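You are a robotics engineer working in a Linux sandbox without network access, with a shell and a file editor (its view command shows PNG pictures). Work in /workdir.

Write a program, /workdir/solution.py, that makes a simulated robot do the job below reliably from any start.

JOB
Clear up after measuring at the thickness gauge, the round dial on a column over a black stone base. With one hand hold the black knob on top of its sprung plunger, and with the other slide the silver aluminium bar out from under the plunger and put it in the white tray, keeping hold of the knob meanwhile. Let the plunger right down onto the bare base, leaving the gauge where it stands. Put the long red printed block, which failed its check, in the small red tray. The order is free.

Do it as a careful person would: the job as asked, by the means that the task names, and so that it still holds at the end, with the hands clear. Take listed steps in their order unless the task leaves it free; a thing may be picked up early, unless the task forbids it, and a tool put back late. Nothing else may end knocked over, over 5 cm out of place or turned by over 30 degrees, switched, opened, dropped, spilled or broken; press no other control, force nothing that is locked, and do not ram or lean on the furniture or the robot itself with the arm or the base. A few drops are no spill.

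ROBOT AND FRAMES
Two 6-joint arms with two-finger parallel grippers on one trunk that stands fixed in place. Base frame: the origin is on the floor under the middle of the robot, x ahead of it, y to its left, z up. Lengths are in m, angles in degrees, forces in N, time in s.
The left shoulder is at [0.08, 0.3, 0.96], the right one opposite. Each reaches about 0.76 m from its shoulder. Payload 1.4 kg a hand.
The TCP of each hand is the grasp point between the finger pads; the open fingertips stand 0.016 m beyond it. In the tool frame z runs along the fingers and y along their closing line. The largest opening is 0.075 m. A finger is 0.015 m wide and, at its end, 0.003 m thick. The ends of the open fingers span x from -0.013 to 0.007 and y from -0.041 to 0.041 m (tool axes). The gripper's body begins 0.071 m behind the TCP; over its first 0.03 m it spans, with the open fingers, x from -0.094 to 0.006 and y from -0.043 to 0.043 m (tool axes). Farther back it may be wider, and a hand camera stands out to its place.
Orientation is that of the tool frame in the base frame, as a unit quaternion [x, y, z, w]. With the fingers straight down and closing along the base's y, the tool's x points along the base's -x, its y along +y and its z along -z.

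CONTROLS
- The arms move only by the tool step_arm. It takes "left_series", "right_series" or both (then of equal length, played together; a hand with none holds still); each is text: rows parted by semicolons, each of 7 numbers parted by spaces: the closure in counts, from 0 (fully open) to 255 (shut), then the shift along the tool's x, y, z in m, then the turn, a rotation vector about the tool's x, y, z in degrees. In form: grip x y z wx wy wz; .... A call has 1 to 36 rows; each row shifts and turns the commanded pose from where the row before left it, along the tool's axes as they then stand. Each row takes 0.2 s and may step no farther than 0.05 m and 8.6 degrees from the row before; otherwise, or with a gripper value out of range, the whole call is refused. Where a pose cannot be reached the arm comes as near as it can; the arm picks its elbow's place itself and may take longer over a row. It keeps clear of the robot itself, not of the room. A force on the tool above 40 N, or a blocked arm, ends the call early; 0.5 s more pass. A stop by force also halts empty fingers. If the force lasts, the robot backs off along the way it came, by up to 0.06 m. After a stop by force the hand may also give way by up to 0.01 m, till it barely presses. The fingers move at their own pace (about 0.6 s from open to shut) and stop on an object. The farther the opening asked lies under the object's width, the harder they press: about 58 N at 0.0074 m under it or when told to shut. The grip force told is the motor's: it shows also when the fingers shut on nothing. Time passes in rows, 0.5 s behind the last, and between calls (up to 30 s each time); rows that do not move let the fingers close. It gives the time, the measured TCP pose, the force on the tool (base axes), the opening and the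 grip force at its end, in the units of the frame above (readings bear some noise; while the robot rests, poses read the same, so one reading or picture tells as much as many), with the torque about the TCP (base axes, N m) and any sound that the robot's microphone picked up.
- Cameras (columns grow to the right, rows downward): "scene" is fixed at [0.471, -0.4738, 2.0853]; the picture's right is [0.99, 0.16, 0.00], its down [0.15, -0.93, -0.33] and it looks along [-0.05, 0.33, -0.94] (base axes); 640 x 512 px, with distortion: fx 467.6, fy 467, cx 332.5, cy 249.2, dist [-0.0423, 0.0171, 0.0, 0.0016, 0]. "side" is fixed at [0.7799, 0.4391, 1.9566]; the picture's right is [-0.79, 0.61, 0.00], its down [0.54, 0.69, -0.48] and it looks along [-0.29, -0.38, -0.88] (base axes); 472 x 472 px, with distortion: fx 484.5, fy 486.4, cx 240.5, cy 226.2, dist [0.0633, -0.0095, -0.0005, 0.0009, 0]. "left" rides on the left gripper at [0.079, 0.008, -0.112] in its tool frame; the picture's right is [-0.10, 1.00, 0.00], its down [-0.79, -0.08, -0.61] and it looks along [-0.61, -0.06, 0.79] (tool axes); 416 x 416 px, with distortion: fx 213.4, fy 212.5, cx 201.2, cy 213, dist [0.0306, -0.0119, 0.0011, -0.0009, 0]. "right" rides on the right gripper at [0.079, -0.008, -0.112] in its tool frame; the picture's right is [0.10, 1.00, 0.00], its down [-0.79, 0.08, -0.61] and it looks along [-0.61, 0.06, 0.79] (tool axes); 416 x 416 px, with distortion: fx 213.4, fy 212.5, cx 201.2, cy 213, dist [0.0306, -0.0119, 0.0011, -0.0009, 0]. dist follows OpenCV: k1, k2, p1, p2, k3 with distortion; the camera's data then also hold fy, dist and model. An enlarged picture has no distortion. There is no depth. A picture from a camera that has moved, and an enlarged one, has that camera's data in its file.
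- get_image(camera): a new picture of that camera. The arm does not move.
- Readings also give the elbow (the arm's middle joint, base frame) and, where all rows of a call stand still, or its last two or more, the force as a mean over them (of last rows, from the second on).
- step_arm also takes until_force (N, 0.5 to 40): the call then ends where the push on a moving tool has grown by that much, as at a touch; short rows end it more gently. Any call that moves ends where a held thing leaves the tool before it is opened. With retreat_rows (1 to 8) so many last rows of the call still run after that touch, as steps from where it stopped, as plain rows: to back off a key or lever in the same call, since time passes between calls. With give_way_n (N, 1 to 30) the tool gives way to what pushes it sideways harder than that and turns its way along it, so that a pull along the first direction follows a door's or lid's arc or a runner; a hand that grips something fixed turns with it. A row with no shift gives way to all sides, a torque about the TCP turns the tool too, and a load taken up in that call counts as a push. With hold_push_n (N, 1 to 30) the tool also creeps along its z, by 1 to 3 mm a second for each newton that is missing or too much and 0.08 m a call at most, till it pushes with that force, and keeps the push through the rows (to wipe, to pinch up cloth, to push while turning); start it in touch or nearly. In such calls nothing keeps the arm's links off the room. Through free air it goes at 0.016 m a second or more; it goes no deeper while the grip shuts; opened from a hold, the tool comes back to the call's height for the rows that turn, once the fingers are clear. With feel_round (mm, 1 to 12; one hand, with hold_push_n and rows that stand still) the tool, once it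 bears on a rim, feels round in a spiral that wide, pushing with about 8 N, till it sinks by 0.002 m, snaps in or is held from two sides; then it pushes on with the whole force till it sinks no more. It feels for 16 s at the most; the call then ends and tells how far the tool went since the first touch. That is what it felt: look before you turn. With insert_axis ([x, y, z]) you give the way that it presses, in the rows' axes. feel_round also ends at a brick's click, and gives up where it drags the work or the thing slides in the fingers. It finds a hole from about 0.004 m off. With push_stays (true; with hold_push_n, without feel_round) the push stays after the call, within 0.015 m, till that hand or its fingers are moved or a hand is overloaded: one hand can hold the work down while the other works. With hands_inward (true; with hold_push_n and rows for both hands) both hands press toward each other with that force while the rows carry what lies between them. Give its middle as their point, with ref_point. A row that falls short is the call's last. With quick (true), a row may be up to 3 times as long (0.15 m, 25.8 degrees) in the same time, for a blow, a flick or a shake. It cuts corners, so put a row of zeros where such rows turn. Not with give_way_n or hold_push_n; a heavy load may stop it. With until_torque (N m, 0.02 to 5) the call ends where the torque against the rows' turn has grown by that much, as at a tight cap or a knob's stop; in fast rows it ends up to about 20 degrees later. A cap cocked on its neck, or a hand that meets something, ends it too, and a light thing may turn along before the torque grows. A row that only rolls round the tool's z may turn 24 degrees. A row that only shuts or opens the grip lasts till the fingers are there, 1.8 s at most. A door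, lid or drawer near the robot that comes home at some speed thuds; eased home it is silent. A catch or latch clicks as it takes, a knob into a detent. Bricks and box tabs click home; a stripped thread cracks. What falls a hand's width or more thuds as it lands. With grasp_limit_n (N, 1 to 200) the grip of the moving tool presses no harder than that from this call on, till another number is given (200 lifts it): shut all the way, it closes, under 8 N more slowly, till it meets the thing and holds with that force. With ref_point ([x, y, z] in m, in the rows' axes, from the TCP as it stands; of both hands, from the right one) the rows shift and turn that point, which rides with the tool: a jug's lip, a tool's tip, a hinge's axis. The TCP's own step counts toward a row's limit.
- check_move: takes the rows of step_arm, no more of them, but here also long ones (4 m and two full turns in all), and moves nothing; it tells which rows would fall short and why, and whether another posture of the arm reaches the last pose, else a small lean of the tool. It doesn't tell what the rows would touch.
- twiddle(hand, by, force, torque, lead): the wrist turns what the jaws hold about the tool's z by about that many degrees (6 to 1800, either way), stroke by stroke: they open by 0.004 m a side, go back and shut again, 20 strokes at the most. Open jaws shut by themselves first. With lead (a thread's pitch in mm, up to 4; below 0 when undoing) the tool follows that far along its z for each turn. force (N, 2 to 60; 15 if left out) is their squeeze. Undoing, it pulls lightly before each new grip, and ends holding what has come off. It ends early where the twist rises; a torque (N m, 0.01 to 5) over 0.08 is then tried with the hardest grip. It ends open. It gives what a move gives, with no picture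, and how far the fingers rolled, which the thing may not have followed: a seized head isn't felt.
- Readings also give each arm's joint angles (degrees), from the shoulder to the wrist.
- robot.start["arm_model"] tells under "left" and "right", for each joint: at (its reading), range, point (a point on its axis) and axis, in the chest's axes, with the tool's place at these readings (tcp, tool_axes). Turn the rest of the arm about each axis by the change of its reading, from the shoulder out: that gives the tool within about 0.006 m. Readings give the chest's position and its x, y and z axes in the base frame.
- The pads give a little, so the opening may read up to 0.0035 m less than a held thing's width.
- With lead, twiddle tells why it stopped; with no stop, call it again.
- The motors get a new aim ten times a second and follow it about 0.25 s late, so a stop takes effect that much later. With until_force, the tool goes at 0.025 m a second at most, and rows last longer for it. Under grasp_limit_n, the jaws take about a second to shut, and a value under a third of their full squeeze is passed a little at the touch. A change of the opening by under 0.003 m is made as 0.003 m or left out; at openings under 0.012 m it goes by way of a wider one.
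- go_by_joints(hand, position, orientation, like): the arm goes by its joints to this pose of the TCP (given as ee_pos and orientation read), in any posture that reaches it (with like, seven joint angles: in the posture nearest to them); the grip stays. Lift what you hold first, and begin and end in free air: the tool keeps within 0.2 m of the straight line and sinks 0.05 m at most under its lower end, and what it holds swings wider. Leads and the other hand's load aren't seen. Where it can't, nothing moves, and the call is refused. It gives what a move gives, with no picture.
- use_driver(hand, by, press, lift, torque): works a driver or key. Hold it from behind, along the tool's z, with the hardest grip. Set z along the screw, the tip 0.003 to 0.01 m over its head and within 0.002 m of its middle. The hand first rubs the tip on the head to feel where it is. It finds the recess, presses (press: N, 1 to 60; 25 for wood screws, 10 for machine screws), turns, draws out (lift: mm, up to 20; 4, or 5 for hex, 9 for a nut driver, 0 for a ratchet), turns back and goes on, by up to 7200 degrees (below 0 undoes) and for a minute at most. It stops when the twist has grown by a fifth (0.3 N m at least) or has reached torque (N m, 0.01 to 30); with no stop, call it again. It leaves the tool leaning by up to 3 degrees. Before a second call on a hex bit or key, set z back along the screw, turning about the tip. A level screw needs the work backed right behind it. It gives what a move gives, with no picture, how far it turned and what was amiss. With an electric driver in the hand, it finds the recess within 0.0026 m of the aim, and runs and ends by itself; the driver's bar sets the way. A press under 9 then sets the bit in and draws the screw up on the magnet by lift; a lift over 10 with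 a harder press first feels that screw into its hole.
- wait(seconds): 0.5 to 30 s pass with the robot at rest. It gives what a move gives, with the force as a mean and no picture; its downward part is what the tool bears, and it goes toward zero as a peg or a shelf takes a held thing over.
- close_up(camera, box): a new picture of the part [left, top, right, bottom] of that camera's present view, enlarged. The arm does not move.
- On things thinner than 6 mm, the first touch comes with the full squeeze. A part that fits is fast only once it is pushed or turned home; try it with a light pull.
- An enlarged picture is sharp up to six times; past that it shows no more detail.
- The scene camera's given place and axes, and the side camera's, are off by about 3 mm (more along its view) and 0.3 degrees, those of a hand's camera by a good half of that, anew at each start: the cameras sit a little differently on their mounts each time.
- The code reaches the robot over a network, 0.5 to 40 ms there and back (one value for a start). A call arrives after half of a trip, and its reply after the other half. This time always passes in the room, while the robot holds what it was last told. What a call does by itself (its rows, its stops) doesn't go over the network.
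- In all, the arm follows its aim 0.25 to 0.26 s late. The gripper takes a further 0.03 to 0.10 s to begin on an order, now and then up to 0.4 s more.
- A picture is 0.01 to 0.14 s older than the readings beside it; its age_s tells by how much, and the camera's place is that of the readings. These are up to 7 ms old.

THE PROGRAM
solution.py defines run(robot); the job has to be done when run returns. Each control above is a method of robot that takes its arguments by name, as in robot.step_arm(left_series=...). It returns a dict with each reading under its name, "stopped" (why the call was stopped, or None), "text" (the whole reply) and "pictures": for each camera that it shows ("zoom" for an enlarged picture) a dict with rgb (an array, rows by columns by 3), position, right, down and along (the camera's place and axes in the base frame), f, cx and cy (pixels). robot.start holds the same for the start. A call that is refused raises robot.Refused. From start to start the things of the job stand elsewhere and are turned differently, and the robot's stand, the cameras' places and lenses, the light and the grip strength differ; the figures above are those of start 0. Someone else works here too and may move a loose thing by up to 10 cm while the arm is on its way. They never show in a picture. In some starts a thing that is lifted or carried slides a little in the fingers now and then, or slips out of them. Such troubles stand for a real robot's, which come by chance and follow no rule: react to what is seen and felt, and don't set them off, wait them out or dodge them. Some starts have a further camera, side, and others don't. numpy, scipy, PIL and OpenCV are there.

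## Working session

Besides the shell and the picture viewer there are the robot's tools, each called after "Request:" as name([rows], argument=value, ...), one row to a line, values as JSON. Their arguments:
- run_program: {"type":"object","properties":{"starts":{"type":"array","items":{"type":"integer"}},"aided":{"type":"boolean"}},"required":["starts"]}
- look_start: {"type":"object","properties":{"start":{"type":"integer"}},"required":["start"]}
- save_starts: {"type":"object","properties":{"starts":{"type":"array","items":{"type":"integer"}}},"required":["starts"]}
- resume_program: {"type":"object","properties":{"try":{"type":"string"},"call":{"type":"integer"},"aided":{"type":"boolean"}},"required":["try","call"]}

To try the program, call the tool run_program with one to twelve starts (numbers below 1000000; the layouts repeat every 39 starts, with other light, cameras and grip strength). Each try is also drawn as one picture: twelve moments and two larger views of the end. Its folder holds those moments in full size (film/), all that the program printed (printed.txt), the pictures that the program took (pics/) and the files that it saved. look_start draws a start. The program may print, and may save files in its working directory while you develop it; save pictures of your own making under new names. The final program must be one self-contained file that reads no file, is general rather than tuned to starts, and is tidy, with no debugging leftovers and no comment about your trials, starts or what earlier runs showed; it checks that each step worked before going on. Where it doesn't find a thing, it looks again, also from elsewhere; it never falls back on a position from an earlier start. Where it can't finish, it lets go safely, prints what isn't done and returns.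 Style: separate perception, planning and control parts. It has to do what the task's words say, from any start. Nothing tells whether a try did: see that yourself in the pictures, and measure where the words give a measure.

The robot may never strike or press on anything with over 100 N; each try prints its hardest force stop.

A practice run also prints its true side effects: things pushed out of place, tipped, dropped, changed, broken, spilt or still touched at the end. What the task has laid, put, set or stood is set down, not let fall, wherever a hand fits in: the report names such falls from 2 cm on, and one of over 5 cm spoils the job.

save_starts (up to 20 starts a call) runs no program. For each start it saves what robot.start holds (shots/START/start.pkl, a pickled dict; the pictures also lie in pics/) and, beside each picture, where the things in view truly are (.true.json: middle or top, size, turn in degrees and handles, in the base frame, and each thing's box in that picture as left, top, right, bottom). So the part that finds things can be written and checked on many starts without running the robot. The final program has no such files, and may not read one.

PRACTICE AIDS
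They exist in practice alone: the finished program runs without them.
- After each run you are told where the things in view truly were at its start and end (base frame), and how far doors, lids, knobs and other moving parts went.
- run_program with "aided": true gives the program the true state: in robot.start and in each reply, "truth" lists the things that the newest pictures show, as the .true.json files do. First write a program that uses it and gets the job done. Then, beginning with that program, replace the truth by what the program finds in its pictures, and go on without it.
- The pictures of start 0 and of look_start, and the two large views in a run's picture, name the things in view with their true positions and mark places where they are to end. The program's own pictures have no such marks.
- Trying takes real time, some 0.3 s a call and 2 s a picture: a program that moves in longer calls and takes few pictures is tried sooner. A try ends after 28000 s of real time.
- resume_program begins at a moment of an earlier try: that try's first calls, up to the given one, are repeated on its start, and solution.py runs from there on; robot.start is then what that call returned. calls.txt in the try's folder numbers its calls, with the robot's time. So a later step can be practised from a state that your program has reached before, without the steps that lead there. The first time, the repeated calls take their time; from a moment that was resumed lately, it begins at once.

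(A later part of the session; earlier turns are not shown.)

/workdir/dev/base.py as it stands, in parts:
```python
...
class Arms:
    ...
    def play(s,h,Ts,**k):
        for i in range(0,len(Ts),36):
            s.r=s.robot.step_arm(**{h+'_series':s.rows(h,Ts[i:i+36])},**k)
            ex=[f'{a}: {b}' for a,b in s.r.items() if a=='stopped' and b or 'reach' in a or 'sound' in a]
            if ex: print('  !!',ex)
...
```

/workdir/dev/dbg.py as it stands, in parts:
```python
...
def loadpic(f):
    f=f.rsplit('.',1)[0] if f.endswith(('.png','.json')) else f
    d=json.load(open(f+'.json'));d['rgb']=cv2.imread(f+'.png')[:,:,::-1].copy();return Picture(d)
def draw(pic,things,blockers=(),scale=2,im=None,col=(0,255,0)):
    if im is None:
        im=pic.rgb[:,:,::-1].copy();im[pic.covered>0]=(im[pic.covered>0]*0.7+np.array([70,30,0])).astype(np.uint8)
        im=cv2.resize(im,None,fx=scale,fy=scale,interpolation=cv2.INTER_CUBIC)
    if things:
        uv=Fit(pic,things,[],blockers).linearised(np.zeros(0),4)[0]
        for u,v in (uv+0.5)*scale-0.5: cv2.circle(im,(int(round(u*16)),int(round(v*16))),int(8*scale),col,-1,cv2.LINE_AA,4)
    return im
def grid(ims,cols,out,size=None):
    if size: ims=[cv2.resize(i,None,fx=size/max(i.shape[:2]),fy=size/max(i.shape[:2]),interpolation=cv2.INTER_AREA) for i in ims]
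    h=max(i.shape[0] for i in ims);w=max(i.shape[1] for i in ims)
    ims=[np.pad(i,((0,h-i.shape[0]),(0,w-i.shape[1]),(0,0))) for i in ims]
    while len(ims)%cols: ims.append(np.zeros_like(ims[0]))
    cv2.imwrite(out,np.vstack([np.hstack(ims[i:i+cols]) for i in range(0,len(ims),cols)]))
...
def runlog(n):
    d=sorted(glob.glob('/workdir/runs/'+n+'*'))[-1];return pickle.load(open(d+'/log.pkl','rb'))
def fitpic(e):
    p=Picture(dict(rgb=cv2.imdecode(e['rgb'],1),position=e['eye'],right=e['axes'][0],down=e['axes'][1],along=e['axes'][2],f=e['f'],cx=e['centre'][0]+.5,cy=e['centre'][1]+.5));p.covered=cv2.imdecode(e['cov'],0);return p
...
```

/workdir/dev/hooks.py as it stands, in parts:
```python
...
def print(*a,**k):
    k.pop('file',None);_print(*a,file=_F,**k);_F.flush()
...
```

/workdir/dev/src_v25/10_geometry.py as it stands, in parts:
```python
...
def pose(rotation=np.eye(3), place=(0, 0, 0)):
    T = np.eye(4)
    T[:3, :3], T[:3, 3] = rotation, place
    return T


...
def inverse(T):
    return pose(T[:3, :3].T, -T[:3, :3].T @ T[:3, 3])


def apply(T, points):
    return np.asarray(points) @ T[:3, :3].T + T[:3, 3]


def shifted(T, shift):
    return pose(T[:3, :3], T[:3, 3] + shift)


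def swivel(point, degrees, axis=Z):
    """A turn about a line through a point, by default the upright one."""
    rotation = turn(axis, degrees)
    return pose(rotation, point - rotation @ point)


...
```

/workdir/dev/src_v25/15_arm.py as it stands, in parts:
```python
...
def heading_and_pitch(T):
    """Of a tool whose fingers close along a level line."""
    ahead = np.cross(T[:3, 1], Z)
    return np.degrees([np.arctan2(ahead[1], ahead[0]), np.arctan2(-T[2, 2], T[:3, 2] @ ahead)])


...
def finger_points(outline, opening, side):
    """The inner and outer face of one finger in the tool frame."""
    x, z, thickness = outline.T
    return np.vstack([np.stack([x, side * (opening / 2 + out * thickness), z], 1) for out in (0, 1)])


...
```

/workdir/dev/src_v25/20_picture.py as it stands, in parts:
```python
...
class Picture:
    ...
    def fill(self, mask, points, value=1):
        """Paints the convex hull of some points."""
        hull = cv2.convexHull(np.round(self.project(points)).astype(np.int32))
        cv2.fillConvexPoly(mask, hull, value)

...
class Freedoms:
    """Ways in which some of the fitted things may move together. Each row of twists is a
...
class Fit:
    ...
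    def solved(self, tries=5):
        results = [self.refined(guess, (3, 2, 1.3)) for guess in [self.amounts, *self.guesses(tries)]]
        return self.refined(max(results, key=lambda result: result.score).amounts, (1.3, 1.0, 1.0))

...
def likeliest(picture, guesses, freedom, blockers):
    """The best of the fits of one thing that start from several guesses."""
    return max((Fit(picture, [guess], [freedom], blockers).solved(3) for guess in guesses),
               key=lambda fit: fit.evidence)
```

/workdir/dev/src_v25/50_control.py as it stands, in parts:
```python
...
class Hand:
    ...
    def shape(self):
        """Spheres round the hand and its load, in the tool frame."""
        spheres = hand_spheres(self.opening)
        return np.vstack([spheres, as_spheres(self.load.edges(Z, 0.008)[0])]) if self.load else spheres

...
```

Request:
resume_program(try="079_start929", call=200, aided=true)

```text
start 929: the program ran to its end; ended at 310 s after 4 calls; force stops 0; side effects: flake tray was pushed out of place; gauge plunger is still touched; profile is still touched; picture: runs/082_start929/film.png
truly, at the start (base frame, m): thickness gauge lifting knob middle [0.547, -0.32, 1.087], slid to 0.0195 (shut 0.0, open 0.04); profile offcut middle [0.552, -0.31, 0.91], turned -90.0 degrees; flake tray middle [0.611, -0.04, 0.88], turned 111.0 degrees; rough printed block middle [0.554, -0.512, 0.872], turned 37.0 degrees; red parts tray middle [0.647, -0.713, 0.873], turned 24.0 degrees; thickness gauge zero button middle [0.53, -0.32, 1.003], slid to -0.0 (shut 0.0, open 0.003); thickness gauge middle [0.58, -0.32, 0.975], turned -90.0 degrees; assembly bench swatches drawer middle [0.696, 0.33, 0.745], slid to 0.0 (shut 0.0,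 open 0.33); thickness gauge power switch middle [0.61, -0.32, 1.037], turned to -12.0 degrees (shut -12.0, open 12.0); flexible printed bumper middle [0.8, 0.27, 0.87]; flexible printed bumper middle [0.8, 0.37, 0.87]; assembly bench fittings drawer middle [0.696, -0.22, 0.745], slid to 0.0 (shut 0.0, open 0.33)
truly, at the end (base frame, m): thickness gauge lifting knob middle [0.547, -0.32, 1.101], slid to 0.0335 (shut 0.0, open 0.04); profile offcut middle [0.589, 0.107, 0.901], turned -14.0 degrees; flake tray middle [0.598, 0.069, 0.88], turned 144.0 degrees; rough printed block middle [0.619, -0.688, 0.876], turned 95.0 degrees; red parts tray middle [0.619, -0.687, 0.873], turned 5.0 degrees; thickness gauge power switch middle [0.61, -0.32, 1.037], turned to -12.0 degrees (shut -12.0, open 12.0); thickness gauge zero button middle [0.53, -0.32, 1.003], slid to -0.0 (shut 0.0, open 0.003); thickness gauge middle [0.58, -0.32, 0.975], turned -90.0 degrees; printed housing middle [0.83, 0.06, 0.869], turned -90.0 degrees; flexible printed bumper middle [0.8, 0.27, 0.87]; printed housing middle [0.84, 0.15, 0.869], turned -90.0 degrees; printed gear middle [0.81, -0.03, 0.869], turned -90.0 degrees; assembly bench swatches drawer middle [0.696, 0.33, 0.745], slid to 0.0 (shut 0.0, open 0.33); printed housing middle [0.89, 0.11, 0.869], turned -90.0 degrees; flexible printed bumper middle [0.8, 0.37, 0.87]; printed bracket middle [0.8, -0.28, 0.877], turned -90.0 degrees
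truly, parts that move: thickness gauge lifting knob slides from 0 (shut) to 40 (open) mm: 19.5 at the start, 19.5 to 33.5 on the way, 33.5 at the end; thickness gauge zero button slides from 0 (shut) to 3 (open) mm: -0 at the start, -0 to -0 on the way, -0 at the end; assembly bench swatches drawer slides from 0 (shut) to 330 (open) mm: 0 at the start, 0 to 0 on the way, 0 at the end; thickness gauge power switch turns from -12 (shut) to 12 (open) degrees: -12 at the start, -12 to -12 on the way, -12 at the end; assembly bench fittings drawer slides from 0 (shut) to 330 (open) mm: 0 at the start, 0 to 0 on the way, 0 at the end; second printed housing brass insert slides from 0 (shut) to 6 (open) mm: 0 at the start, 0 to 0 on the way, 0 at the end; first printed roller bearing slides from 0 (shut) to 6 (open) mm: 0 at the start, 0 to 0 on the way, 0 at the end; first printed housing brass insert slides from 0 (shut) to 6 (open) mm: 0 at the start, 0 to 0 on the way, 0 at the end
t 309.6
left_ee_pos [0.5449, 0.114, 0.9363]
left_orientation [0.12, 0.947, -0.033, 0.297]
left_contact_force [7.4, -4.6, 1.5]
left_moment [0.03, 0.01, 0.05]
left_grip_width 0.0193
left_grip_force 35.1
left_joint angles [22.0, 34.1, 0.0, 74.2, 37.2, 94.8, 6.1]
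left_elbow [0.216, 0.2371, 1.1791]
side {'name': 'profile offcut', 'centre': [0.589, 0.107, 0.901], 'size': [0.12, 0.02, 0.02], 'yaw': -14.0, 'tilt': 27, 'foot_top_z': [0.865, 0.937]}
side {'name': 'flake tray', 'centre': [0.598, 0.069, 0.88], 'size': [0.11, 0.13, 0.04], 'yaw': 144.0, 'tilt': 0, 'foot_top_z': [0.86, 0.9]}
scene {'name': 'profile offcut', 'centre': [0.589, 0.107, 0.901], 'size': [0.12, 0.02, 0.02], 'yaw': -14.0, 'tilt': 27, 'foot_top_z': [0.865, 0.937]}
scene {'name': 'flake tray', 'centre': [0.598, 0.069, 0.88], 'size': [0.11, 0.13, 0.04], 'yaw': 144.0, 'tilt': 0, 'foot_top_z': [0.86, 0.9]}
left {'name': 'profile offcut', 'centre': [0.589, 0.107, 0.901], 'size': [0.12, 0.02, 0.02], 'yaw': -14.0, 'tilt': 27, 'foot_top_z': [0.865, 0.937]}
left {'name': 'flake tray', 'centre': [0.598, 0.069, 0.88], 'size': [0.11, 0.13, 0.04], 'yaw': 144.0, 'tilt': 0, 'foot_top_z': [0.86, 0.9]}
```

```bash
cd /workdir/dev; cp final_v25.py ../solution.py; cat dbg.py; cat src/20_picture.py; grep -n "^def likeliest" -A22 src/25_search.py
```

```text
import sys,json,glob,pickle,time,os
import numpy as np,cv2
np.set_printoptions(precision=4,suppress=True,linewidth=170)
def source(upto='99'):
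    return ''.join(open(f).read() for f in sorted(glob.glob('/workdir/dev/src/*.py')) if os.path.basename(f)[:2]<=upto)
exec(compile(source(),'solution_src','exec'),globals())
def loadpic(f):
    f=f.rsplit('.',1)[0] if f.endswith(('.png','.json')) else f
    d=json.load(open(f+'.json'));d['rgb']=cv2.imread(f+'.png')[:,:,::-1].copy();return Picture(d)
def draw(pic,things,blockers=(),scale=2,im=None,col=(0,255,0)):
    if im is None:
        im=pic.rgb[:,:,::-1].copy();im[pic.covered>0]=(im[pic.covered>0]*0.7+np.array([70,30,0])).astype(np.uint8)
        im=cv2.resize(im,None,fx=scale,fy=scale,interpolation=cv2.INTER_CUBIC)
    if things:
        uv=Fit(pic,things,[],blockers).linearised(np.zeros(0),4)[0]
        for u,v in (uv+0.5)*scale-0.5: cv2.circle(im,(int(round(u*16)),int(round(v*16))),int(8*scale),col,-1,cv2.LINE_AA,4)
    return im
def grid(ims,cols,out,size=None):
    if size: ims=[cv2.resize(i,None,fx=size/max(i.shape[:2]),fy=size/max(i.shape[:2]),interpolation=cv2.INTER_AREA) for i in ims]
    h=max(i.shape[0] for i in ims);w=max(i.shape[1] for i in ims)
    ims=[np.pad(i,((0,h-i.shape[0]),(0,w-i.shape[1]),(0,0))) for i in ims]
    while len(ims)%cols: ims.append(np.zeros_like(ims[0]))
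    cv2.imwrite(out,np.vstack([np.hstack(ims[i:i+cols]) for i in range(0,len(ims),cols)]))
def shot_truth(s):
    T={}
    for f in glob.glob(f'/workdir/shots/{s%39}/pics/*.true.json'):
        for t in json.load(open(f))['things']: T[t['name']]=t
    return T
def true_things(T):
    b=T['profile offcut'];k=T['thickness gauge lifting knob'];yaw=b['yaw']+90
    g=np.array(k['centre'])-turn(Z,yaw)@[PLUNGER_X,0,0] if 'thickness gauge' not in T else T['thickness gauge']['centre']
    G=standing(g[0],g[1],yaw)
    o={'gauge':GAUGE.at(G),'plunger':PLUNGER.at(G@pose(place=(PLUNGER_X,0,STONE+k['now']))),'bar':BAR.at(standing(*b['centre'][:2],b['yaw'],b['foot_top_z'][0]))}
    for n,th,dy in(('flake tray',WHITE_TRAY,90),('rough printed block',BLOCK,90),('red parts tray',RED_TRAY,0)):
        o[th.name]=th.at(standing(*T[n]['centre'][:2],T[n]['yaw']+dy))
    return o
KINDS={k.name:k for k in(GAUGE,PLUNGER,BAR,BLOCK,WHITE_TRAY,RED_TRAY,FINGERS)}
def runlog(n):
    d=sorted(glob.glob('/workdir/runs/'+n+'*'))[-1];return pickle.load(open(d+'/log.pkl','rb'))
def fitpic(e):
    p=Picture(dict(rgb=cv2.imdecode(e['rgb'],1),position=e['eye'],right=e['axes'][0],down=e['axes'][1],along=e['axes'][2],f=e['f'],cx=e['centre'][0]+.5,cy=e['centre'][1]+.5));p.covered=cv2.imdecode(e['cov'],0);return p
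th_=lambda l:[KINDS[n].at(T) for n,T in l]
def gam(im,g=0.6): return (255*(im/255.)**g).astype(np.uint8)
TN={'gauge':'thickness gauge','plunger':'thickness gauge lifting knob','bar':'profile offcut','white tray':'flake tray','block':'rough printed block','red tray':'red parts tray'}
def tru(e,name):
    for t in e['truth'] or []:
        if t['name']==TN[name]: return t
def refit(e,sub={}):
    g=lambda l:[sub.get(n,KINDS.get(n)).at(T) for n,T in l]
    return Fit(fitpic(e),g(e['start']),[Freedoms(*f) for f in e['fr']],g(e['bl'])).solved()
# ======================================================================================
# Perception: pictures, and fitting the shapes to the edges in them
# ======================================================================================

FAINT = 0.012                      # slope of log brightness per pixel that half counts as an edge
WASHED_OUT = 0.25                  # how much the edge of a pale thing counts where a picture is pure white
BY_CHANCE = 0.45                   # share of a thing's edges that a wrong fit may find borne out


def sample(image, uv):
    """Bilinear values of an image at a two-dimensional array of pixel positions."""
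    return cv2.remap(image, uv.astype(np.float32), None, cv2.INTER_LINEAR)


class Picture:
    """An undistorted picture with its camera."""

    def __init__(self, data):
        self.rgb = np.asarray(data["rgb"])
        self.eye = np.array(data["position"], float)
        self.axes = np.array([data["right"], data["down"], data["along"]], float)
        self.f = data["f"]
        self.centre = np.array([data["cx"], data["cy"]]) - 0.5
        self.size = np.array(self.rgb.shape[1::-1])
        self.covered = np.zeros(self.rgb.shape[:2], np.uint8)
        self._slopes, self._fields = None, {}

    def move(self, T):
        self.eye, self.axes = apply(T, self.eye), self.axes @ T[:3, :3].T

    def depth(self, points):
        return (points - self.eye) @ self.axes[2]

    def project(self, points):
        own = (points - self.eye) @ self.axes.T
        return self.centre + self.f * own[..., :2] / np.maximum(own[..., 2:], 0.01)

    def fill(self, mask, points, value=1):
        """Paints the convex hull of some points."""
        hull = cv2.convexHull(np.round(self.project(points)).astype(np.int32))
        cv2.fillConvexPoly(mask, hull, value)

    def shows(self, points, border=3):
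        """Which points lie in the picture and are not covered by the robot."""
        uv = np.round(self.project(points)).astype(int)
        inside = (uv >= border).all(1) & (uv < self.size - border).all(1) & (self.depth(points) > 0.02)
        uv = np.clip(uv, 0, self.size - 1)
        return inside & (self.covered[uv[:, 1], uv[:, 0]] == 0)

    def is_white(self, uv):
        """Which of these pixels lie amid pure white."""
        around = uv[:, None] + np.array(list(itertools.product((-1.5, 0, 1.5), repeat=2)))
        return sample(self.rgb, around).min((1, 2)) > 246

    @property
    def slopes(self):
        """Slopes of each colour's log brightness along the columns and along the rows."""
        if self._slopes is None:
            level = cv2.GaussianBlur(np.log(self.rgb.astype(np.float32) + 25), (0, 0), 0.8)
            self._slopes = [cv2.Sobel(level, -1, 1 - k, k, scale=0.125) for k in (0, 1)]
        return self._slopes

    def edge_field(self, blur):
        """Thinned edges as blurred vectors of doubled angle; plain texture averages out in it."""
        if not self._fields:
            gx, gy = self.slopes
            doubled = np.dstack([(gx * gx - gy * gy).mean(2), (2 * gx * gy).mean(2)])
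            doubled = cv2.GaussianBlur(doubled, (0, 0), 0.7)
            power = np.linalg.norm(doubled, axis=2) + 1e-12
            angle = np.arctan2(doubled[..., 1], doubled[..., 0]) / 2
            grid = np.dstack(np.meshgrid(*map(np.arange, self.size)))
            across = np.dstack([np.cos(angle), np.sin(angle)])
            crest = (power >= sample(power, grid + across)) & (power >= sample(power, grid - across))
            self._fields[0] = doubled * (crest / (power + FAINT ** 2))[..., None]
        if blur not in self._fields:
            self._fields[blur] = cv2.GaussianBlur(self._fields[0], (0, 0), blur) * np.float32(2.5 * blur)
        return self._fields[blur]

    def edges_across(self, uv, normals, reach):
        """Offsets and strengths (0 to 1) of the edges that cross short lines along the normals."""
        offsets = np.arange(-reach, reach + 0.1, 0.5)
        tangents = normals[:, ::-1] * (1, -1)
        line = uv[:, None] + offsets[:, None] * normals[:, None]
        gx, gy = (sum(sample(g, line + k * tangents[:, None]) for k in (-1.5, 0, 1.5)) / 3 for g in self.slopes)
        nx, ny = normals[:, 0, None, None], normals[:, 1, None, None]
        across = np.sqrt(((gx * nx + gy * ny) ** 2).mean(2))
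        lengthwise = np.sqrt(((gx * ny - gy * nx) ** 2).mean(2))
        before, here, after = across[:, :-2], across[:, 1:-1], across[:, 2:]
        power = np.maximum(here - 1.5 * lengthwise[:, 1:-1], 0) ** 2
        strength = power / (power + FAINT ** 2) * ((here >= before) & (here > after))
        fine = 0.25 * (after - before) / np.maximum(2 * here - before - after, 1e-9)
        return offsets[1:-1] + np.clip(fine, -0.25, 0.25), strength


class Freedoms:
    """Ways in which some of the fitted things may move together. Each row of twists is a
    shift (m) and a rotation vector (degrees) about the pivot, as large as is to be expected."""

    def __init__(self, members, pivot, twists):
        self.members, self.pivot, self.twists = list(members), np.asarray(pivot), np.atleast_2d(twists)

    def motion(self, amounts):
        twist = amounts @ self.twists
        rotation = turn(twist[3:], 1)
        return pose(rotation, self.pivot - rotation @ self.pivot + twist[:3])

    def velocities(self, points):
        return self.twists[:, :3] + np.cross(np.radians(self.twists[:, 3:]), (points - self.pivot)[:, None])


def sliding(members, pivot, spread, spread_yaw):
    """The freedoms of things that lie on a level surface."""
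    return Freedoms(members, pivot, np.diag([spread, spread, 0, 0, 0, spread_yaw])[[0, 1, 5]])


def floating(members, pivot, spread, spread_turn):
    return Freedoms(members, pivot, np.diag([spread] * 3 + [spread_turn] * 3))


class Fit:
    """Moves things within their freedoms until their edges lie on those of a picture.
    Afterwards .things holds them as found, .seen how many points of each one's edges are in
    view, and .support which share of these the picture bears out."""

    def __init__(self, picture, things, freedoms, blockers=()):
        self.picture, self.start, self.freedoms, self.blockers = picture, things, freedoms, list(blockers)
        ends = np.cumsum([0] + [len(group.twists) for group in freedoms])
        self.slices = [slice(a, b) for a, b in zip(ends, ends[1:])]
        self.amounts, self.certainty = np.zeros(ends[-1]), np.eye(ends[-1])
        self.things, self.score = things, 0.0
        self.support, self.seen = np.zeros(len(things)), np.zeros(len(things), int)

    def placed(self, amounts):
        poses = [thing.pose for thing in self.start]
        for group, part in zip(self.freedoms, self.slices):
            motion = group.motion(amounts[part])
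            for k in group.members:
                poses[k] = motion @ poses[k]
        return [thing.at(T) for thing, T in zip(self.start, poses)]

    def linearised(self, amounts, spacing):
        """Visible edge points: pixel, normal, owner, and the pixel's change with each amount."""
        picture, things = self.picture, self.placed(amounts)
        parts = [thing.edges(picture.eye, spacing * max(picture.depth(thing.middle), 0.08) / picture.f)
                 for thing in things]
        points, directions = (np.vstack(column) for column in zip(*parts))
        owner = np.repeat(np.arange(len(things)), [len(part[0]) for part in parts])
        uv = picture.project(points)
        tangents = (picture.project(points + 1e-4 * directions) - uv) * (picture.depth(points) / picture.f)[:, None]
        length = np.linalg.norm(tangents, axis=1)
        keep = picture.shows(points) & (np.diff(np.cumsum(np.minimum(length / 0.5e-4, 1)) // 1, prepend=0) > 0)
        for thing in things + self.blockers:
            keep[keep] = ~thing.hides(picture.eye, points[keep])
        points, uv, owner = points[keep], uv[keep], owner[keep]
        normals = (tangents[keep] / length[keep, None])[:, ::-1] * (1, -1)
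        change = np.zeros((len(uv), 2, len(amounts)))
        for group, part in zip(self.freedoms, self.slices):
            own = np.isin(owner, group.members)
            nudged = picture.project(points[own, None] + 0.01 * group.velocities(points[own]))
            change[own, :, part] = (nudged - uv[own, None]).transpose(0, 2, 1) / 0.01
        return uv, normals, owner, change

    def guesses(self, count):
        """The best few amounts from a random search that narrows over ever sharper edges."""
        uv, normals, _, change = self.linearised(self.amounts, 7)
        if len(uv) < 10:
            return []
        random = np.random.default_rng(0)
        pick = random.permutation(len(uv))[:220]
        uv, normals, change = uv[pick], normals[pick], change[pick]
        doubled = np.stack([normals[:, 0] ** 2 - normals[:, 1] ** 2, 2 * normals[:, 0] * normals[:, 1]], 1)
        across = np.einsum("ni,nik->nk", normals, change)
        stiffness, ways = np.linalg.eigh(across.T @ across / len(uv))
        pixels = np.sqrt(np.maximum(stiffness, 1e-9))
        flat = change.reshape(-1, len(self.amounts)).T.astype(np.float32)

        def rate(amounts, blur):
            at = uv.astype(np.float32) + (amounts.astype(np.float32) @ flat).reshape(len(amounts), -1, 2)
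            value = np.einsum("mni,ni->m", sample(self.picture.edge_field(blur), at), doubled) / len(uv)
            return value - 0.004 * (amounts ** 2).sum(1)

        def best(amounts, blur, most):
            order = amounts[np.argsort(-rate(amounts, blur))[:1500]]
            kept = []
            while len(order) and len(kept) < most:
                kept.append(order[0])
                order = order[np.linalg.norm((order - order[0]) @ ways * pixels, axis=1) > blur]
            return np.array(kept)

        blurs = [blur for blur in (8, 5, 3, 2, 1.5) if blur <= max(pixels.max() / 2, 2)]
        kept = best(1.3 * random.standard_normal((8000, len(self.amounts))), blurs[0], 80)
        for blur, most in zip(np.repeat(blurs, 2), itertools.chain((60, 40, 30), itertools.repeat(20))):
            steps = random.standard_normal((4000, len(self.amounts))) * np.minimum(0.6 * blur / pixels, 0.6)
            kept = best(np.vstack([kept, kept[np.arange(4000) % len(kept)] + steps @ ways.T]), blur, most)
        return kept[:count]

    def refined(self, amounts, widths):
        """A copy whose edges are drawn onto the picture's, counting those within a narrowing width."""
        result = Fit(self.picture, self.start, self.freedoms, self.blockers)
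        for width in widths:
            uv, normals, owner, change = self.linearised(amounts, 4)
            if len(uv) < 10:
                return result
            offsets, strength = self.picture.edges_across(uv, normals, np.ceil(3 * width + 1))
            across = np.einsum("ni,nik->nk", normals, change)
            step = np.zeros(len(amounts))
            for _ in range(4):
                near = strength * np.exp(-0.5 * ((offsets - (across @ step)[:, None]) / width) ** 2)
                total = near.sum(1)
                aim = (near * offsets).sum(1) / (total + 1e-9)
                weighted = across.T * (total / (total + 0.25)) * 0.1 / width ** 2
                certainty = weighted @ across + np.eye(len(step))
                step = np.linalg.solve(certainty, weighted @ aim - amounts)
            amounts = amounts + step
        found, pale = near.max(1), np.array([thing.colour == "pale" for thing in self.start])
        counts = np.where(pale[owner] & self.picture.is_white(uv), WASHED_OUT, 1)
        result.amounts, result.certainty, result.things = amounts, certainty, self.placed(amounts)
        result.seen = np.bincount(owner, minlength=len(self.start))
        result.support = np.bincount(owner, found, len(pale)) / np.maximum(np.bincount(owner, counts, len(pale)), 1)
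        result.score = found.sum() / (len(found) + 10) - 0.003 * amounts @ amounts - result.clash
        return result

    def solved(self, tries=5):
        results = [self.refined(guess, (3, 2, 1.3)) for guess in [self.amounts, *self.guesses(tries)]]
        return self.refined(max(results, key=lambda result: result.score).amounts, (1.3, 1.0, 1.0))

    @property
    def clash(self):
        """What is taken off the support because things would pass through the walls of trays."""
        return max(overlap(self.things, self.blockers) - 0.001, 0) / 0.015

    @property
    def evidence(self):
        """By how many edge points the first thing is borne out beyond what chance gives."""
        return (self.support[0] - self.clash - BY_CHANCE) * self.seen[0]


def likeliest(picture, guesses, freedom, blockers):
    """The best of the fits of one thing that start from several guesses."""
    return max((Fit(picture, [guess], [freedom], blockers).solved(3) for guess in guesses),
               key=lambda fit: fit.evidence)
```

```bash
cd /workdir/dev; cat src/10_geometry.py; grep -v "settle\|creep" ../runs/080_start929/log.txt | tail -60
```

```text
"""Clears up at the thickness gauge: the red block goes into the red tray; then one hand holds the
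plunger's knob while the other slides the bar out and lays it in the white tray, and the plunger is
let down onto the base.

Geometry    poses, the shapes of the things and the arms' kinematics.
Perception  fits those shapes to the edges in pictures. The fixed cameras find the things; a hand's
            camera measures where the hand truly is beside them, and how its load sits.
Planning    free paths, grasps, ways into a tray, and where to bring a tray that is too far off.
Control     moves the soft arms in short corrected steps, and checks each skill as it goes.

Lengths are in m and angles in degrees; a pose is a 4 x 4 matrix, in the base frame unless said otherwise.
"""

import collections
import contextlib
import copy
import itertools

import cv2
import numpy as np
from scipy.spatial.transform import Rotation

# ======================================================================================
# Geometry: poses, solids and the shapes of the things
# ======================================================================================

BENCH = 0.86                       # height of the bench top
X, Y, Z = np.eye(3)


def turn(axis, degrees):
    """Rotation matrix about a unit axis."""
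    return cv2.Rodrigues(np.radians(degrees) * np.asarray(axis, float))[0]


def pose(rotation=np.eye(3), place=(0, 0, 0)):
    T = np.eye(4)
    T[:3, :3], T[:3, 3] = rotation, place
    return T


def standing(x, y, yaw, z=BENCH):
    return pose(turn(Z, yaw), (x, y, z))


def inverse(T):
    return pose(T[:3, :3].T, -T[:3, :3].T @ T[:3, 3])


def apply(T, points):
    return np.asarray(points) @ T[:3, :3].T + T[:3, 3]


def shifted(T, shift):
    return pose(T[:3, :3], T[:3, 3] + shift)


def swivel(point, degrees, axis=Z):
    """A turn about a line through a point, by default the upright one."""
    rotation = turn(axis, degrees)
    return pose(rotation, point - rotation @ point)


def yaw_of(T):
    return np.degrees(np.arctan2(T[1, 0], T[0, 0]))


def difference(A, B):
    """The shift (m) and the rotation vector (degrees) that lead from A to B, in base axes."""
    spin = Rotation.from_matrix(B[:3, :3] @ A[:3, :3].T).as_rotvec()
    return B[:3, 3] - A[:3, 3], np.degrees(spin)


def apart(A, B):
    shift, spin = difference(A, B)
    return np.linalg.norm(shift), np.linalg.norm(spin)


def moved(T, shift, spin):
    return pose(turn(spin, 1) @ T[:3, :3], T[:3, 3] + shift)


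def between(A, B, share):
    shift, spin = difference(A, B)
    return moved(A, share * shift, share * spin)


def along_line(a, b, spacing):
    """Evenly spread points on a line, each with the line's direction."""
    a, b = np.asarray(a, float), np.asarray(b, float)
    length = np.linalg.norm(b - a)
    count = max(1, int(length / spacing))
    points = a + np.outer((np.arange(count) + 0.5) / count, b - a)
    return np.hstack([points, np.tile((b - a) / length, (count, 1))])


def along_outline(half_x, half_y, radius, z, spacing):
    """Points and directions round a level rectangle with rounded corners (or a circle)."""
    samples = []
    cx, cy = half_x - radius, half_y - radius
    centres = np.array([(cx, cy, z), (-cx, cy, z), (-cx, -cy, z), (cx, -cy, z)])
    count = max(1, int(radius * np.pi / 2 / spacing))
    for k in range(4):
        angle = (k + (np.arange(count) + 0.5) / count) * np.pi / 2
        out = np.stack([np.cos(angle), np.sin(angle), 0 * angle], 1)
        samples.append(np.hstack([centres[k] + radius * out, np.cross(Z, out)]))
        side = radius * turn(Z, 90 * (k + 1))[:, 0]
        a, b = centres[k] + side, centres[(k + 1) % 4] + side
        if np.linalg.norm(b - a) > spacing:
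            samples.append(along_line(a, b, spacing))
    return np.vstack(samples)


class Box:
    """A box, given by its extents in the frame of its thing, or in a frame set in that."""

    def __init__(self, x, y, z, drawn=True, frame=np.eye(4)):
        extent = np.array([x, y, z], float)
        self.frame = frame @ pose(place=extent.mean(1))
        self.half = (extent[:, 1] - extent[:, 0]) / 2
        self.drawn = drawn

    def corners(self):
        return apply(self.frame, self.half * list(itertools.product((-1, 1), repeat=3)))

    def excess(self, p):
        return np.abs(p) - self.half

    def distance(self, points):
        over = self.excess(apply(inverse(self.frame), points))
        return np.linalg.norm(np.maximum(over, 0), axis=1) + np.minimum(over.max(1), 0)

    def passage(self, eye, rays, half):
        """Where rays from the eye enter and leave, as shares of their length."""
        a, b = (-half - eye) / rays, (half - eye) / rays
        return np.minimum(a, b).max(1), np.maximum(a, b).min(1)

    def hides(self, eye, points):
        to_own = inverse(self.frame)
        eye = apply(to_own, eye)
        rays = apply(to_own, points) - eye + 1e-9
        enter, leave = self.passage(eye, rays, np.maximum(self.half - 0.0003, 0.0002))
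        return (enter < leave) & (enter < 1) & (leave > 0)

    def own_edges(self, eye, spacing):
        lines = []
        for axis in range(3):
            for signs in itertools.product((-1, 1), repeat=2):
                middle = np.insert(signs, axis, 0) * self.half
                reach = np.eye(3)[axis] * max(self.half[axis] - 0.0015, 0.0005)
                lines.append(along_line(middle - reach, middle + reach, spacing))
        return np.vstack(lines)

    def edges(self, eye, spacing):
        own = self.own_edges(apply(inverse(self.frame), eye), spacing)
        return np.hstack([apply(self.frame, own[:, :3]), own[:, 3:] @ self.frame[:3, :3].T])


class Cylinder(Box):
    """A cylinder, upright unless it is given another rotation."""

    def __init__(self, centre, radius, length, rotation=np.eye(3)):
        self.frame = pose(rotation, centre)
        self.half = np.array([radius, radius, length / 2])
        self.drawn = True

    def excess(self, p):
        return np.stack([np.hypot(p[:, 0], p[:, 1]), np.abs(p[:, 2])], 1) - self.half[1:]

    def passage(self, eye, rays, half):
        enter, leave = super().passage(eye, rays, half)
        a, b = (rays[:, :2] ** 2).sum(1), rays[:, :2] @ eye[:2]
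        root = np.sqrt(np.maximum(b * b - a * (eye[:2] @ eye[:2] - half[0] ** 2), 0))
        return np.maximum(enter, (-b - root) / a), np.minimum(leave, (-b + root) / a)

    def own_edges(self, eye, spacing):
        radius, _, end = self.half
        lines = [along_outline(radius, radius, radius, z, spacing) for z in (-end, end)]
        away = np.hypot(eye[0], eye[1])
        if away > radius:
            for sign in (-1, 1):
                angle = np.arctan2(eye[1], eye[0]) + sign * np.arccos(radius / away)
                at = radius * np.array([np.cos(angle), np.sin(angle), 0])
                lines.append(along_line(at - end * Z, at + end * Z, spacing))
        return np.vstack(lines)


class Wire(Box):
    """A line through some points; it shows, but hides nothing."""

    def __init__(self, points):
        self.frame, self.points, self.drawn = pose(), points, True

    def hides(self, eye, points):
        return np.zeros(len(points), bool)

    def own_edges(self, eye, spacing):
        return np.vstack([along_line(a, b, spacing) for a, b in zip(self.points, self.points[1:])])


class Fillet:
    """A rounded edge that runs level round a rectangle with rounded corners."""

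    def __init__(self, half_x, half_y, rounding, z, radius):
        self.outline, self.radius = (half_x - radius, half_y - radius, rounding - radius, z), radius

    def edges(self, eye, spacing):
        line = along_outline(*self.outline, spacing)
        aside = np.cross(line[:, 3:], line[:, :3] - eye)
        aside = np.pad(self.radius * aside / np.linalg.norm(aside, axis=1, keepdims=True), ((0, 0), (0, 3)))
        return np.vstack([line + aside, line - aside]) if self.radius else line


class Flanks:
    """The upright silhouettes of a wall that runs round a rectangle with rounded corners."""

    def __init__(self, half_x, half_y, rounding, low, high):
        self.ring, self.rise = along_outline(half_x, half_y, rounding, low, 0.001)[:, :3], (high - low) * Z

    def edges(self, eye, spacing):
        rays = self.ring - eye
        bearing = np.arctan2(rays @ np.cross(Z, eye), -rays[:, :2] @ eye[:2])
        return np.vstack([along_line(at, at + self.rise, spacing)
                          for at in self.ring[[bearing.argmin(), bearing.argmax()]]])


class Thing:
    """Solids and further visible outlines, with a pose whose origin is the middle of the foot.
    A tray also has points within its walls."""

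    def __init__(self, name, colour, size, solids, outlines=(), walls=()):
        self.name, self.colour, self.size = name, colour, np.array(size)
        self.solids, self.outlines, self.walls = solids, list(outlines), walls
        self.pose = None

    def at(self, T):
        other = copy.copy(self)
        other.pose = T
        return other

    @property
    def middle(self):
        return apply(self.pose, self.size[2] / 2 * Z)

    @property
    def level(self):
        return bool(self.pose[2, 2] > np.cos(np.radians(6)))

    def resting(self, z=BENCH):
        """The thing as it would lie on a level surface right under it."""
        return self.at(standing(*self.middle[:2], yaw_of(self.pose), z))

    def tipped(self, axis, degrees):
        """The thing turned about one of its own axes, with its lowest corner as high as before."""
        other = self.at(swivel(self.middle, degrees, self.pose[:3, :3] @ axis) @ self.pose)
        return other.at(shifted(other.pose, (self.corners()[:, 2].min() - other.corners()[:, 2].min()) * Z))

    def corners(self):
        return apply(self.pose, np.vstack([solid.corners() for solid in self.solids]))

    def distance(self, points):
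        own = apply(inverse(self.pose), points)
        return np.min([solid.distance(own) for solid in self.solids], axis=0)

    def hides(self, eye, points):
        to_own = inverse(self.pose)
        eye, own = apply(to_own, eye), apply(to_own, points)
        return np.any([solid.hides(eye, own) for solid in self.solids], axis=0)

    def edges(self, eye, spacing):
        """Points on all edges that could show from the eye, and the edges' directions there."""
        eye = apply(inverse(self.pose), eye)
        parts = [solid for solid in self.solids if solid.drawn] + self.outlines
        own = np.vstack([part.edges(eye, spacing) for part in parts])
        return apply(self.pose, own[:, :3]), own[:, 3:] @ self.pose[:3, :3].T


def lies_in(thing, tray):
    """Whether a thing lies flat on the floor of a tray."""
    own = apply(inverse(tray.pose), thing.corners())
    return (np.abs(own[:, :2]) < tray.size[:2] / 2 + 0.002).all() and own[:, 2].max() < thing.size[2] + 0.01


def bedded(thing, tray):
    """A thing as it would lie flat on the floor of a tray, as near as can be to where it is."""
    own = inverse(tray.pose) @ thing.resting().pose
    play = np.maximum(tray.size[:2] / 2 - TRAY_WALL - np.abs(own[:2, :2]) @ thing.size[:2] / 2, 0)
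    return thing.at(tray.pose @ pose(own[:3, :3], (*np.clip(own[:2, 3], -play, play), TRAY_FLOOR)))


def overlap(things, others):
    """How deep the walls of trays reach into any of the things."""
    return max([0, *(-thing.distance(apply(tray.pose, tray.walls)).min() for tray in things + others
                     for thing in things if len(tray.walls) and not len(thing.walls))])


def is_over(thing, other):
    """Whether the middle of a thing is over the footprint of another."""
    return bool((np.abs(apply(inverse(other.pose), thing.middle)[:2]) < other.size[:2] / 2).all())


def lies_on(thing, other):
    return thing.level and is_over(thing, other)


def bearers(thing, others):
    """The nearest of the others, in a list, if the thing lies on or in it, or leans against it."""
    points = thing.edges(Z, 0.008)[0]
    under = [other for other in others if is_over(thing, other)]
    nearest = sorted(others, key=lambda other: other.distance(points).min())
    return (under or ([] if thing.level else nearest))[:1]


def tray(name, colour, size, wall, rounding, foot, floor_shows):
    a, b, height = size[0] / 2, size[1] / 2, size[2]
    upright = (foot, height - wall / 4)
    solids = [Box((foot - a, a - foot), (foot - b, b - foot), (0, TRAY_FLOOR), False)]
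    ring = np.array([(a, rounding - b), (a, b - rounding), (a - rounding, b), (rounding - a, b)])
    ring = np.vstack([ring, -ring])
    for start, (dx, dy) in zip(ring, np.roll(ring, -1, 0) - ring):
        frame = standing(*start, np.degrees(np.arctan2(dy, dx)), 0)
        solids.append(Box((0, np.hypot(dx, dy)), (0, wall), upright, False, frame))
    outlines = [Fillet(a, b, rounding, height - wall / 2, wall / 2), Fillet(a, b, rounding, foot, foot),
                Flanks(a, b, rounding, *upright)]
    if floor_shows:
        outlines.append(Fillet(a - wall, b - wall, rounding - wall, TRAY_FLOOR, 0))
    walls = [along_outline(a - wall / 2, b - wall / 2, rounding - wall / 2, z, 0.008)[:, :3]
             for z in (height / 2, height - wall / 2)]
    return Thing(name, colour, size, solids, outlines, np.vstack(walls))


def block(length, width, height):
    solid = Box((-length / 2, length / 2), (-width / 2, width / 2), (0, height))
    return Thing("block", "red", (length, width, height), [solid])


def slotted_bar(length, width):
    """A square bar with a tapering slot along each side."""
    end, half = length / 2, width / 2
    side = half * np.array([(0, -1, 1), (0, -0.355, 1), (0, -0.2, 0.7), (0, 0.2, 0.7), (0, 0.355, 1)])
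    profile = np.vstack([side @ turn(X, 90 * k) for k in range(4)]) + half * Z
    outlines = [Wire(np.vstack([profile, profile[:1]]) + x * X) for x in (-end, end)]
    outlines += [Wire([point - end * X, point + end * X]) for k, point in enumerate(profile) if k % 5 not in (2, 3)]
    return Thing("bar", "pale", (length, width, width), [Box((-end, end), (-half, half), (0, width), False)], outlines)


# The gauge's x points from the dial's face to the column. Its plunger is a thing of its
# own, with the origin under the foot.
STONE = 0.04                       # height of the gauge's base
PLUNGER_X = -0.033
KNOB_HEIGHT = 0.2045               # of the knob's middle over the plunger's foot
KNOB_WIDTH = 0.022
GAUGE = Thing("gauge", "black", (0.16, 0.11, 0.23), [
    Box((-0.08, 0.08), (-0.055, 0.055), (0, STONE)),
    Cylinder((0.056, 0, 0.135), 0.009, 0.19),                             # column
    Box((-0.021, 0.07), (-0.013, 0.013), (0.152, 0.1715)),                # arm
    Box((0.014, 0.046), (-0.011, 0.011), (0.17, 0.184), False),           # power switch
    Cylinder((-0.034, 0, 0.16), 0.0382, 0.026, turn(Y, 90)),              # dial
    Box((-0.0478, -0.047), (-0.0265, 0.0265), (0.16, 0.182)),             # display
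    Box((-0.053, -0.047), (-0.009, 0.009), (0.137, 0.149), False)])       # zero button
PLUNGER = Thing("plunger", "black", (KNOB_WIDTH, KNOB_WIDTH, 0.214), [
    Cylinder((0, 0, 0.0015), 0.004, 0.003),
    Cylinder((0, 0, 0.1), 0.0023, 0.192),
    Cylinder((0, 0, KNOB_HEIGHT), 0.0109, 0.018)])
BAR = slotted_bar(0.12, 0.02)
BLOCK, BLOCK_ON_SIDE = block(0.07, 0.04, 0.025), block(0.07, 0.025, 0.04)
TRAY_WALL, TRAY_FLOOR = 0.0023, 0.003
WHITE_TRAY = tray("white tray", "pale", (0.13, 0.11, 0.0396), 0.0018, 0.0098, 0.0023, False)
RED_TRAY = tray("red tray", "red", (0.08, 0.056, 0.026), TRAY_WALL, 0.0057, 0.0022, True)


def stances(kind):
    """The shapes that a thing has as it lies on one or another of its faces."""
    return [BLOCK, BLOCK_ON_SIDE] if kind.name == BLOCK.name else [kind]


def brim(thing):
    """The height of a thing; of the gauge, that of its base."""
    return min(thing.size[2], STONE)


 164.3   look#43 l gauge,bar,plunger 2 [0.62 0.63 0.33] [423 146  36] corr [  0.6   6.8 -20.7] [ 3.3  3.5 -1.1] own [ 0.  -0.2  0.4 -0.5  0.2 -0.  -0.2]
 164.3    plan end_grasp w20 o66 hp[-142.   16.] x48 c10.0
 167.0    open l ['66.5'] 66.0 0.0
 168.6 close_in l 
 168.6   look#44 l gauge,bar,plunger 2 [0.63 0.67 0.34] [479 171  53] corr [ 0.2 -0.2 -0.8] [ 0.1 -0.  -0.2] own [ 0.1 -0.3  0.3 -0.5 -0.   0.1  0.1]
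 168.6    plan end_grasp w20 o66 hp[-143.   16.] x48 c10.0
 168.6 align l gauge,bar,plunger
 175.9   look#45 l gauge,bar,plunger 2 [0.52 0.65 0.37] [434 132  27] corr [-0.1  0.8 -1.1] [ 0.7 -0.2  0.3] own [ 0.3  0.2  0.3 -0.   0.   0.  -0.1]
 175.9 move_plunger r 
 181.1 slide_bar_out l 
 181.1 take_end l 
 189.8 take l bar
 192.4    grip l (40,) 19.3 35.7
 192.4    load 0.32/10 0.49/11 [0. 0. 0.] 0.0
 192.4   look#46 l gauge,plunger 1 [0.55 0.13] [346  13] corr [-1.6  0.2 -1.7] [-0.2  0.3 -0.1] own [-0.   0.9 -0.8  0.4]
 199.8 let_go l 
 201.0    open l ['40.0'] 40.3 0.0
 201.0 close_in l 
 201.0   look#47 l gauge,bar,plunger 2 [0.54 0.74 0.21] [381 144  32] corr [-1.9 -0.6  0.1] [-0.7 -0.1 -0.6] own [-0.7  1.9 -0.5 -0.1  0.3 -0.4  0.7]
 201.0    plan end_grasp w20 o40 hp[180.  32.] x48 c2.2
 201.0 align l gauge,bar,plunger
 206.5   look#48 l gauge,bar,plunger 2 [0.41 0.49 0.33] [373  53  46] corr [ 2.9 -0.2  1.7] [-0.2 -0.5  0.4] own [ 0.1  0.4  0.1 -0.3 -0.1  0.  -0.1]
 210.8   look#49 l gauge,bar,plunger 3 [0.4  0.71 0.49] [363  38  43] corr [ 0.3 -0.3 -1. ] [0.2 0.1 0.2] own [-0.   0.1  0.2 -0.3 -0.2  0.2 -0.3]
 210.8 take_end l 
 210.8 take l bar
 213.4    grip l (40,) 19.3 32.7
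 213.4    load 0.55/22 0.67/28 [-0.1  0.   0.4] 0.2
 213.4   look#50 l gauge,plunger 2 [0.53 0.43] [365  23] corr [-0.2 -0.3  0.1] [0.1 0.1 0.1] own [-0.  -0.   0.3 -0.7]
 220.9 depart l 
 222.7 put l bar,white tray
 222.7 locate l white tray
 222.7   examine#51 scene white tray 0.83 [ 0.602 -0.048  0.88 ] 21 [0.83]
 222.7   examine#52 side white tray 0.80 [ 0.613 -0.044  0.88 ] 21 [0.8]
 222.7 lay l white tray
 222.7 carry_over l white tray
 226.9    load 0.83/34 [0.1 0.1 0.6] 0.2
 226.9   look#53 l white tray 1 [0.56] [417] corr [-5.1 -5.6  3.6] [-0.9 -0.  -0.4] own [ 1.   0.6 -0.6]
 226.9 clear_rim l white tray
 226.9 align l white tray
 231.3    load 0.79/37 [0.1 0.3 0.1] 0.2
 231.3   look#54 l white tray 1 [0.54] [437] corr [0.2 0.4 1.4] [ 0.1 -0.2  0.2] own [ 0.  -0.  -0.1]
 231.3 descend l 
 240.2 let_go l 
 241.2    open l ['25.0'] 25.3 0.0
 241.2 rise_from l white tray
 243.1 depart l 
 244.4   look#55 l white tray 1 [0.64] [388] corr [ 0.1  1.1 -2.9] [0.4 0.2 0.1] own [-0.6  0.  -0.1]
 244.4   round#56 0.021 True 0.66/234 [ 0.592 -0.041  0.873] tilt 1
 244.4 park l 
 261.8 lower_plunger r 
 261.8 move_plunger r 
 271.3 leave_knob r 
 272.6    open r [] 75.0 0.2
 272.6 depart r 
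 275.0   look#57 r gauge,plunger 2 [0.66 0.61] [189  71] corr [ 0.9 -0.2 -1.1] [ 0.   0.1 -0.1] own [ 0.1 -0.7  0.1  0.2]
 275.0 stand_down l 
 275.0 stand_down r 
 275.0 park l 
 276.3 park r 
real 713 s, cpu 88
```

```bash
cd /workdir/dev; export OMP_NUM_THREADS=1; cat > w1.py <<'E'
from dbg import *
L=runlog('080_start929')['fits']
e=L[53];H=e['hands']['left']
bar=[T for n,T in e['bl'] if n=='bar'][0]
load=BAR.at(inverse(H[0])@bar)
d='/workdir/runs/079_start929/pics/'
def campose(p): return pose(p.axes.T,p.eye)
p0=loadpic(d+'000_left.png')
# camera in the tool frame, with the mount as measured in the rerun
pe=fitpic(e);C=inverse(H[0])@campose(pe)
def tilt(th): return np.degrees(np.arcsin(th.pose[2,0]*np.sign(th.pose[:3,0]@here[:3,2])))
ims=[]
for n in (200,213,218,224,228):
    p=loadpic(d+'%03d_zoom.png'%n);here=campose(p)@inverse(C)
    for finger in(-1,1):
        p.fill(p.covered,apply(here,finger_points(FINGER,0.0193,finger)))
    p.covered=cv2.dilate(p.covered,np.ones((7,7),np.uint8))
    held=load.at(here@load.pose)
    pad,across=apply(here,PAD),here[:3,1]
    firm,loose=(Freedoms([0],pad,np.kron(np.eye(2),here[:3,:3].T)*play[:,None]) for play in(FIRM_SEAT,LOOSE_SEAT))
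    fit=likeliest(p,[held],firm,[])
    print(n,'pitch %.1f'%heading_and_pitch(here)[1],'held tilt %.1f'%tilt(held),'firm %.2f/%d ev %.1f tilt %.1f'%(fit.support[0],fit.seen[0],fit.evidence,tilt(fit.things[0])))
    best=fit
    for t,s in SLIPS:
        g=held.at(shifted(swivel(pad,t,across)@held.pose,s*np.cross(across,Z)))
        f=Fit(p,[g],[loose],[]).solved(3)
        print('     guess',t,s,'%.2f/%d ev %.1f tilt %.1f'%(f.support[0],f.seen[0],f.evidence,tilt(f.things[0])),np.round(1000*(f.things[0].middle-held.middle)))
        if f.evidence>best.evidence: best=f
    ims+=[draw(p,fit.things),draw(p,best.things,col=(0,0,255))]
grid([i[i.shape[0]//2:,i.shape[1]//4:3*i.shape[1]//4] for i in ims],4,'/tmp/a.png',450)
E
PYTHONPATH=.:$PYTHONPATH python w1.py
```

```text
200 pitch 27.4 held tilt 4.6 firm 0.06/23 ev -9.0 tilt 4.5
     guess 0 0 0.68/12 ev 2.8 tilt 3.9 [-2.  2.  7.]
     guess -10 0 0.35/33 ev -3.3 tilt 14.9 [-3.  3. 18.]
     guess 10 0 0.21/69 ev -16.2 tilt -6.5 [-2.  4. -4.]
     guess -20 0 0.30/39 ev -5.7 tilt 17.4 [-2.  3. 21.]
     guess 20 0 0.19/137 ev -35.4 tilt -18.1 [ -4.   6. -18.]
     guess 0 0.018 0.16/14 ev -4.1 tilt 4.8 [ 10. -15.   7.]
     guess 0 -0.018 0.42/14 ev -0.4 tilt 3.5 [-9. 13.  4.]
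213 pitch 42.0 held tilt -10.1 firm 0.03/34 ev -14.2 tilt -10.0
     guess 0 0 0.65/18 ev 3.7 tilt -10.6 [-1.  0.  8.]
     guess -10 0 0.30/44 ev -6.7 tilt -0.2 [ 0.  0. 19.]
     guess 10 0 0.45/53 ev -0.2 tilt -15.5 [-2.  1.  3.]
     guess -20 0 0.28/47 ev -8.0 tilt 10.4 [ 4. -1. 28.]
     guess 20 0 0.10/86 ev -30.2 tilt -22.3 [-2.  0. 10.]
     guess 0 0.018 0.23/16 ev -3.5 tilt -9.9 [18. -5.  4.]
     guess 0 -0.018 0.37/24 ev -1.8 tilt -12.1 [-14.   4.   9.]
218 pitch 42.5 held tilt -10.5 firm 0.05/34 ev -13.6 tilt -10.6
     guess 0 0 0.63/18 ev 3.2 tilt -10.8 [-1.  0.  8.]
     guess -10 0 0.71/44 ev 11.5 tilt -3.7 [-0.  0. 16.]
     guess 10 0 0.16/77 ev -22.0 tilt -19.3 [-5.  1.  0.]
     guess -20 0 0.18/59 ev -15.8 tilt 5.9 [ 3. -1. 24.]
     guess 20 0 0.11/173 ev -59.1 tilt -30.5 [ -9.   2. -11.]
     guess 0 0.018 0.20/22 ev -5.6 tilt -10.4 [18. -5.  4.]
     guess 0 -0.018 0.44/49 ev -0.4 tilt -12.8 [-12.   3.   9.]
224 pitch 50.2 held tilt -18.2 firm 0.04/35 ev -14.5 tilt -18.3
     guess 0 0 0.65/20 ev 4.0 tilt -19.3 [-1.  0.  8.]
     guess -10 0 0.40/53 ev -2.7 tilt -6.4 [ 1. -0. 21.]
     guess 10 0 0.14/99 ev -30.5 tilt -29.4 [-7.  2. -1.]
     guess -20 0 0.12/29 ev -9.5 tilt 0.4 [ 8. -2. 36.]
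     guess 20 0 0.22/70 ev -16.4 tilt -25.7 [-4.  1.  2.]
     guess 0 0.018 0.20/20 ev -5.0 tilt -18.2 [18. -5.  2.]
     guess 0 -0.018 0.49/52 ev 2.2 tilt -8.2 [-13.   4.  24.]
228 pitch 49.4 held tilt -17.4 firm 0.07/36 ev -13.8 tilt -17.5
     guess 0 0 0.20/48 ev -12.2 tilt -17.2 [ 4. -1. 22.]
     guess -10 0 0.31/51 ev -7.0 tilt -6.5 [ 2. -1. 20.]
     guess 10 0 0.43/43 ev -0.7 tilt -19.9 [-0.  0.  6.]
     guess -20 0 0.30/52 ev -7.9 tilt -6.4 [ 3. -1. 20.]
     guess 20 0 0.11/140 ev -46.9 tilt -35.1 [-4.  1. 11.]
     guess 0 0.018 0.27/46 ev -8.3 tilt -19.7 [17. -5. -0.]
     guess 0 -0.018 0.29/50 ev -7.9 tilt -6.9 [-3.  1. 21.]
```

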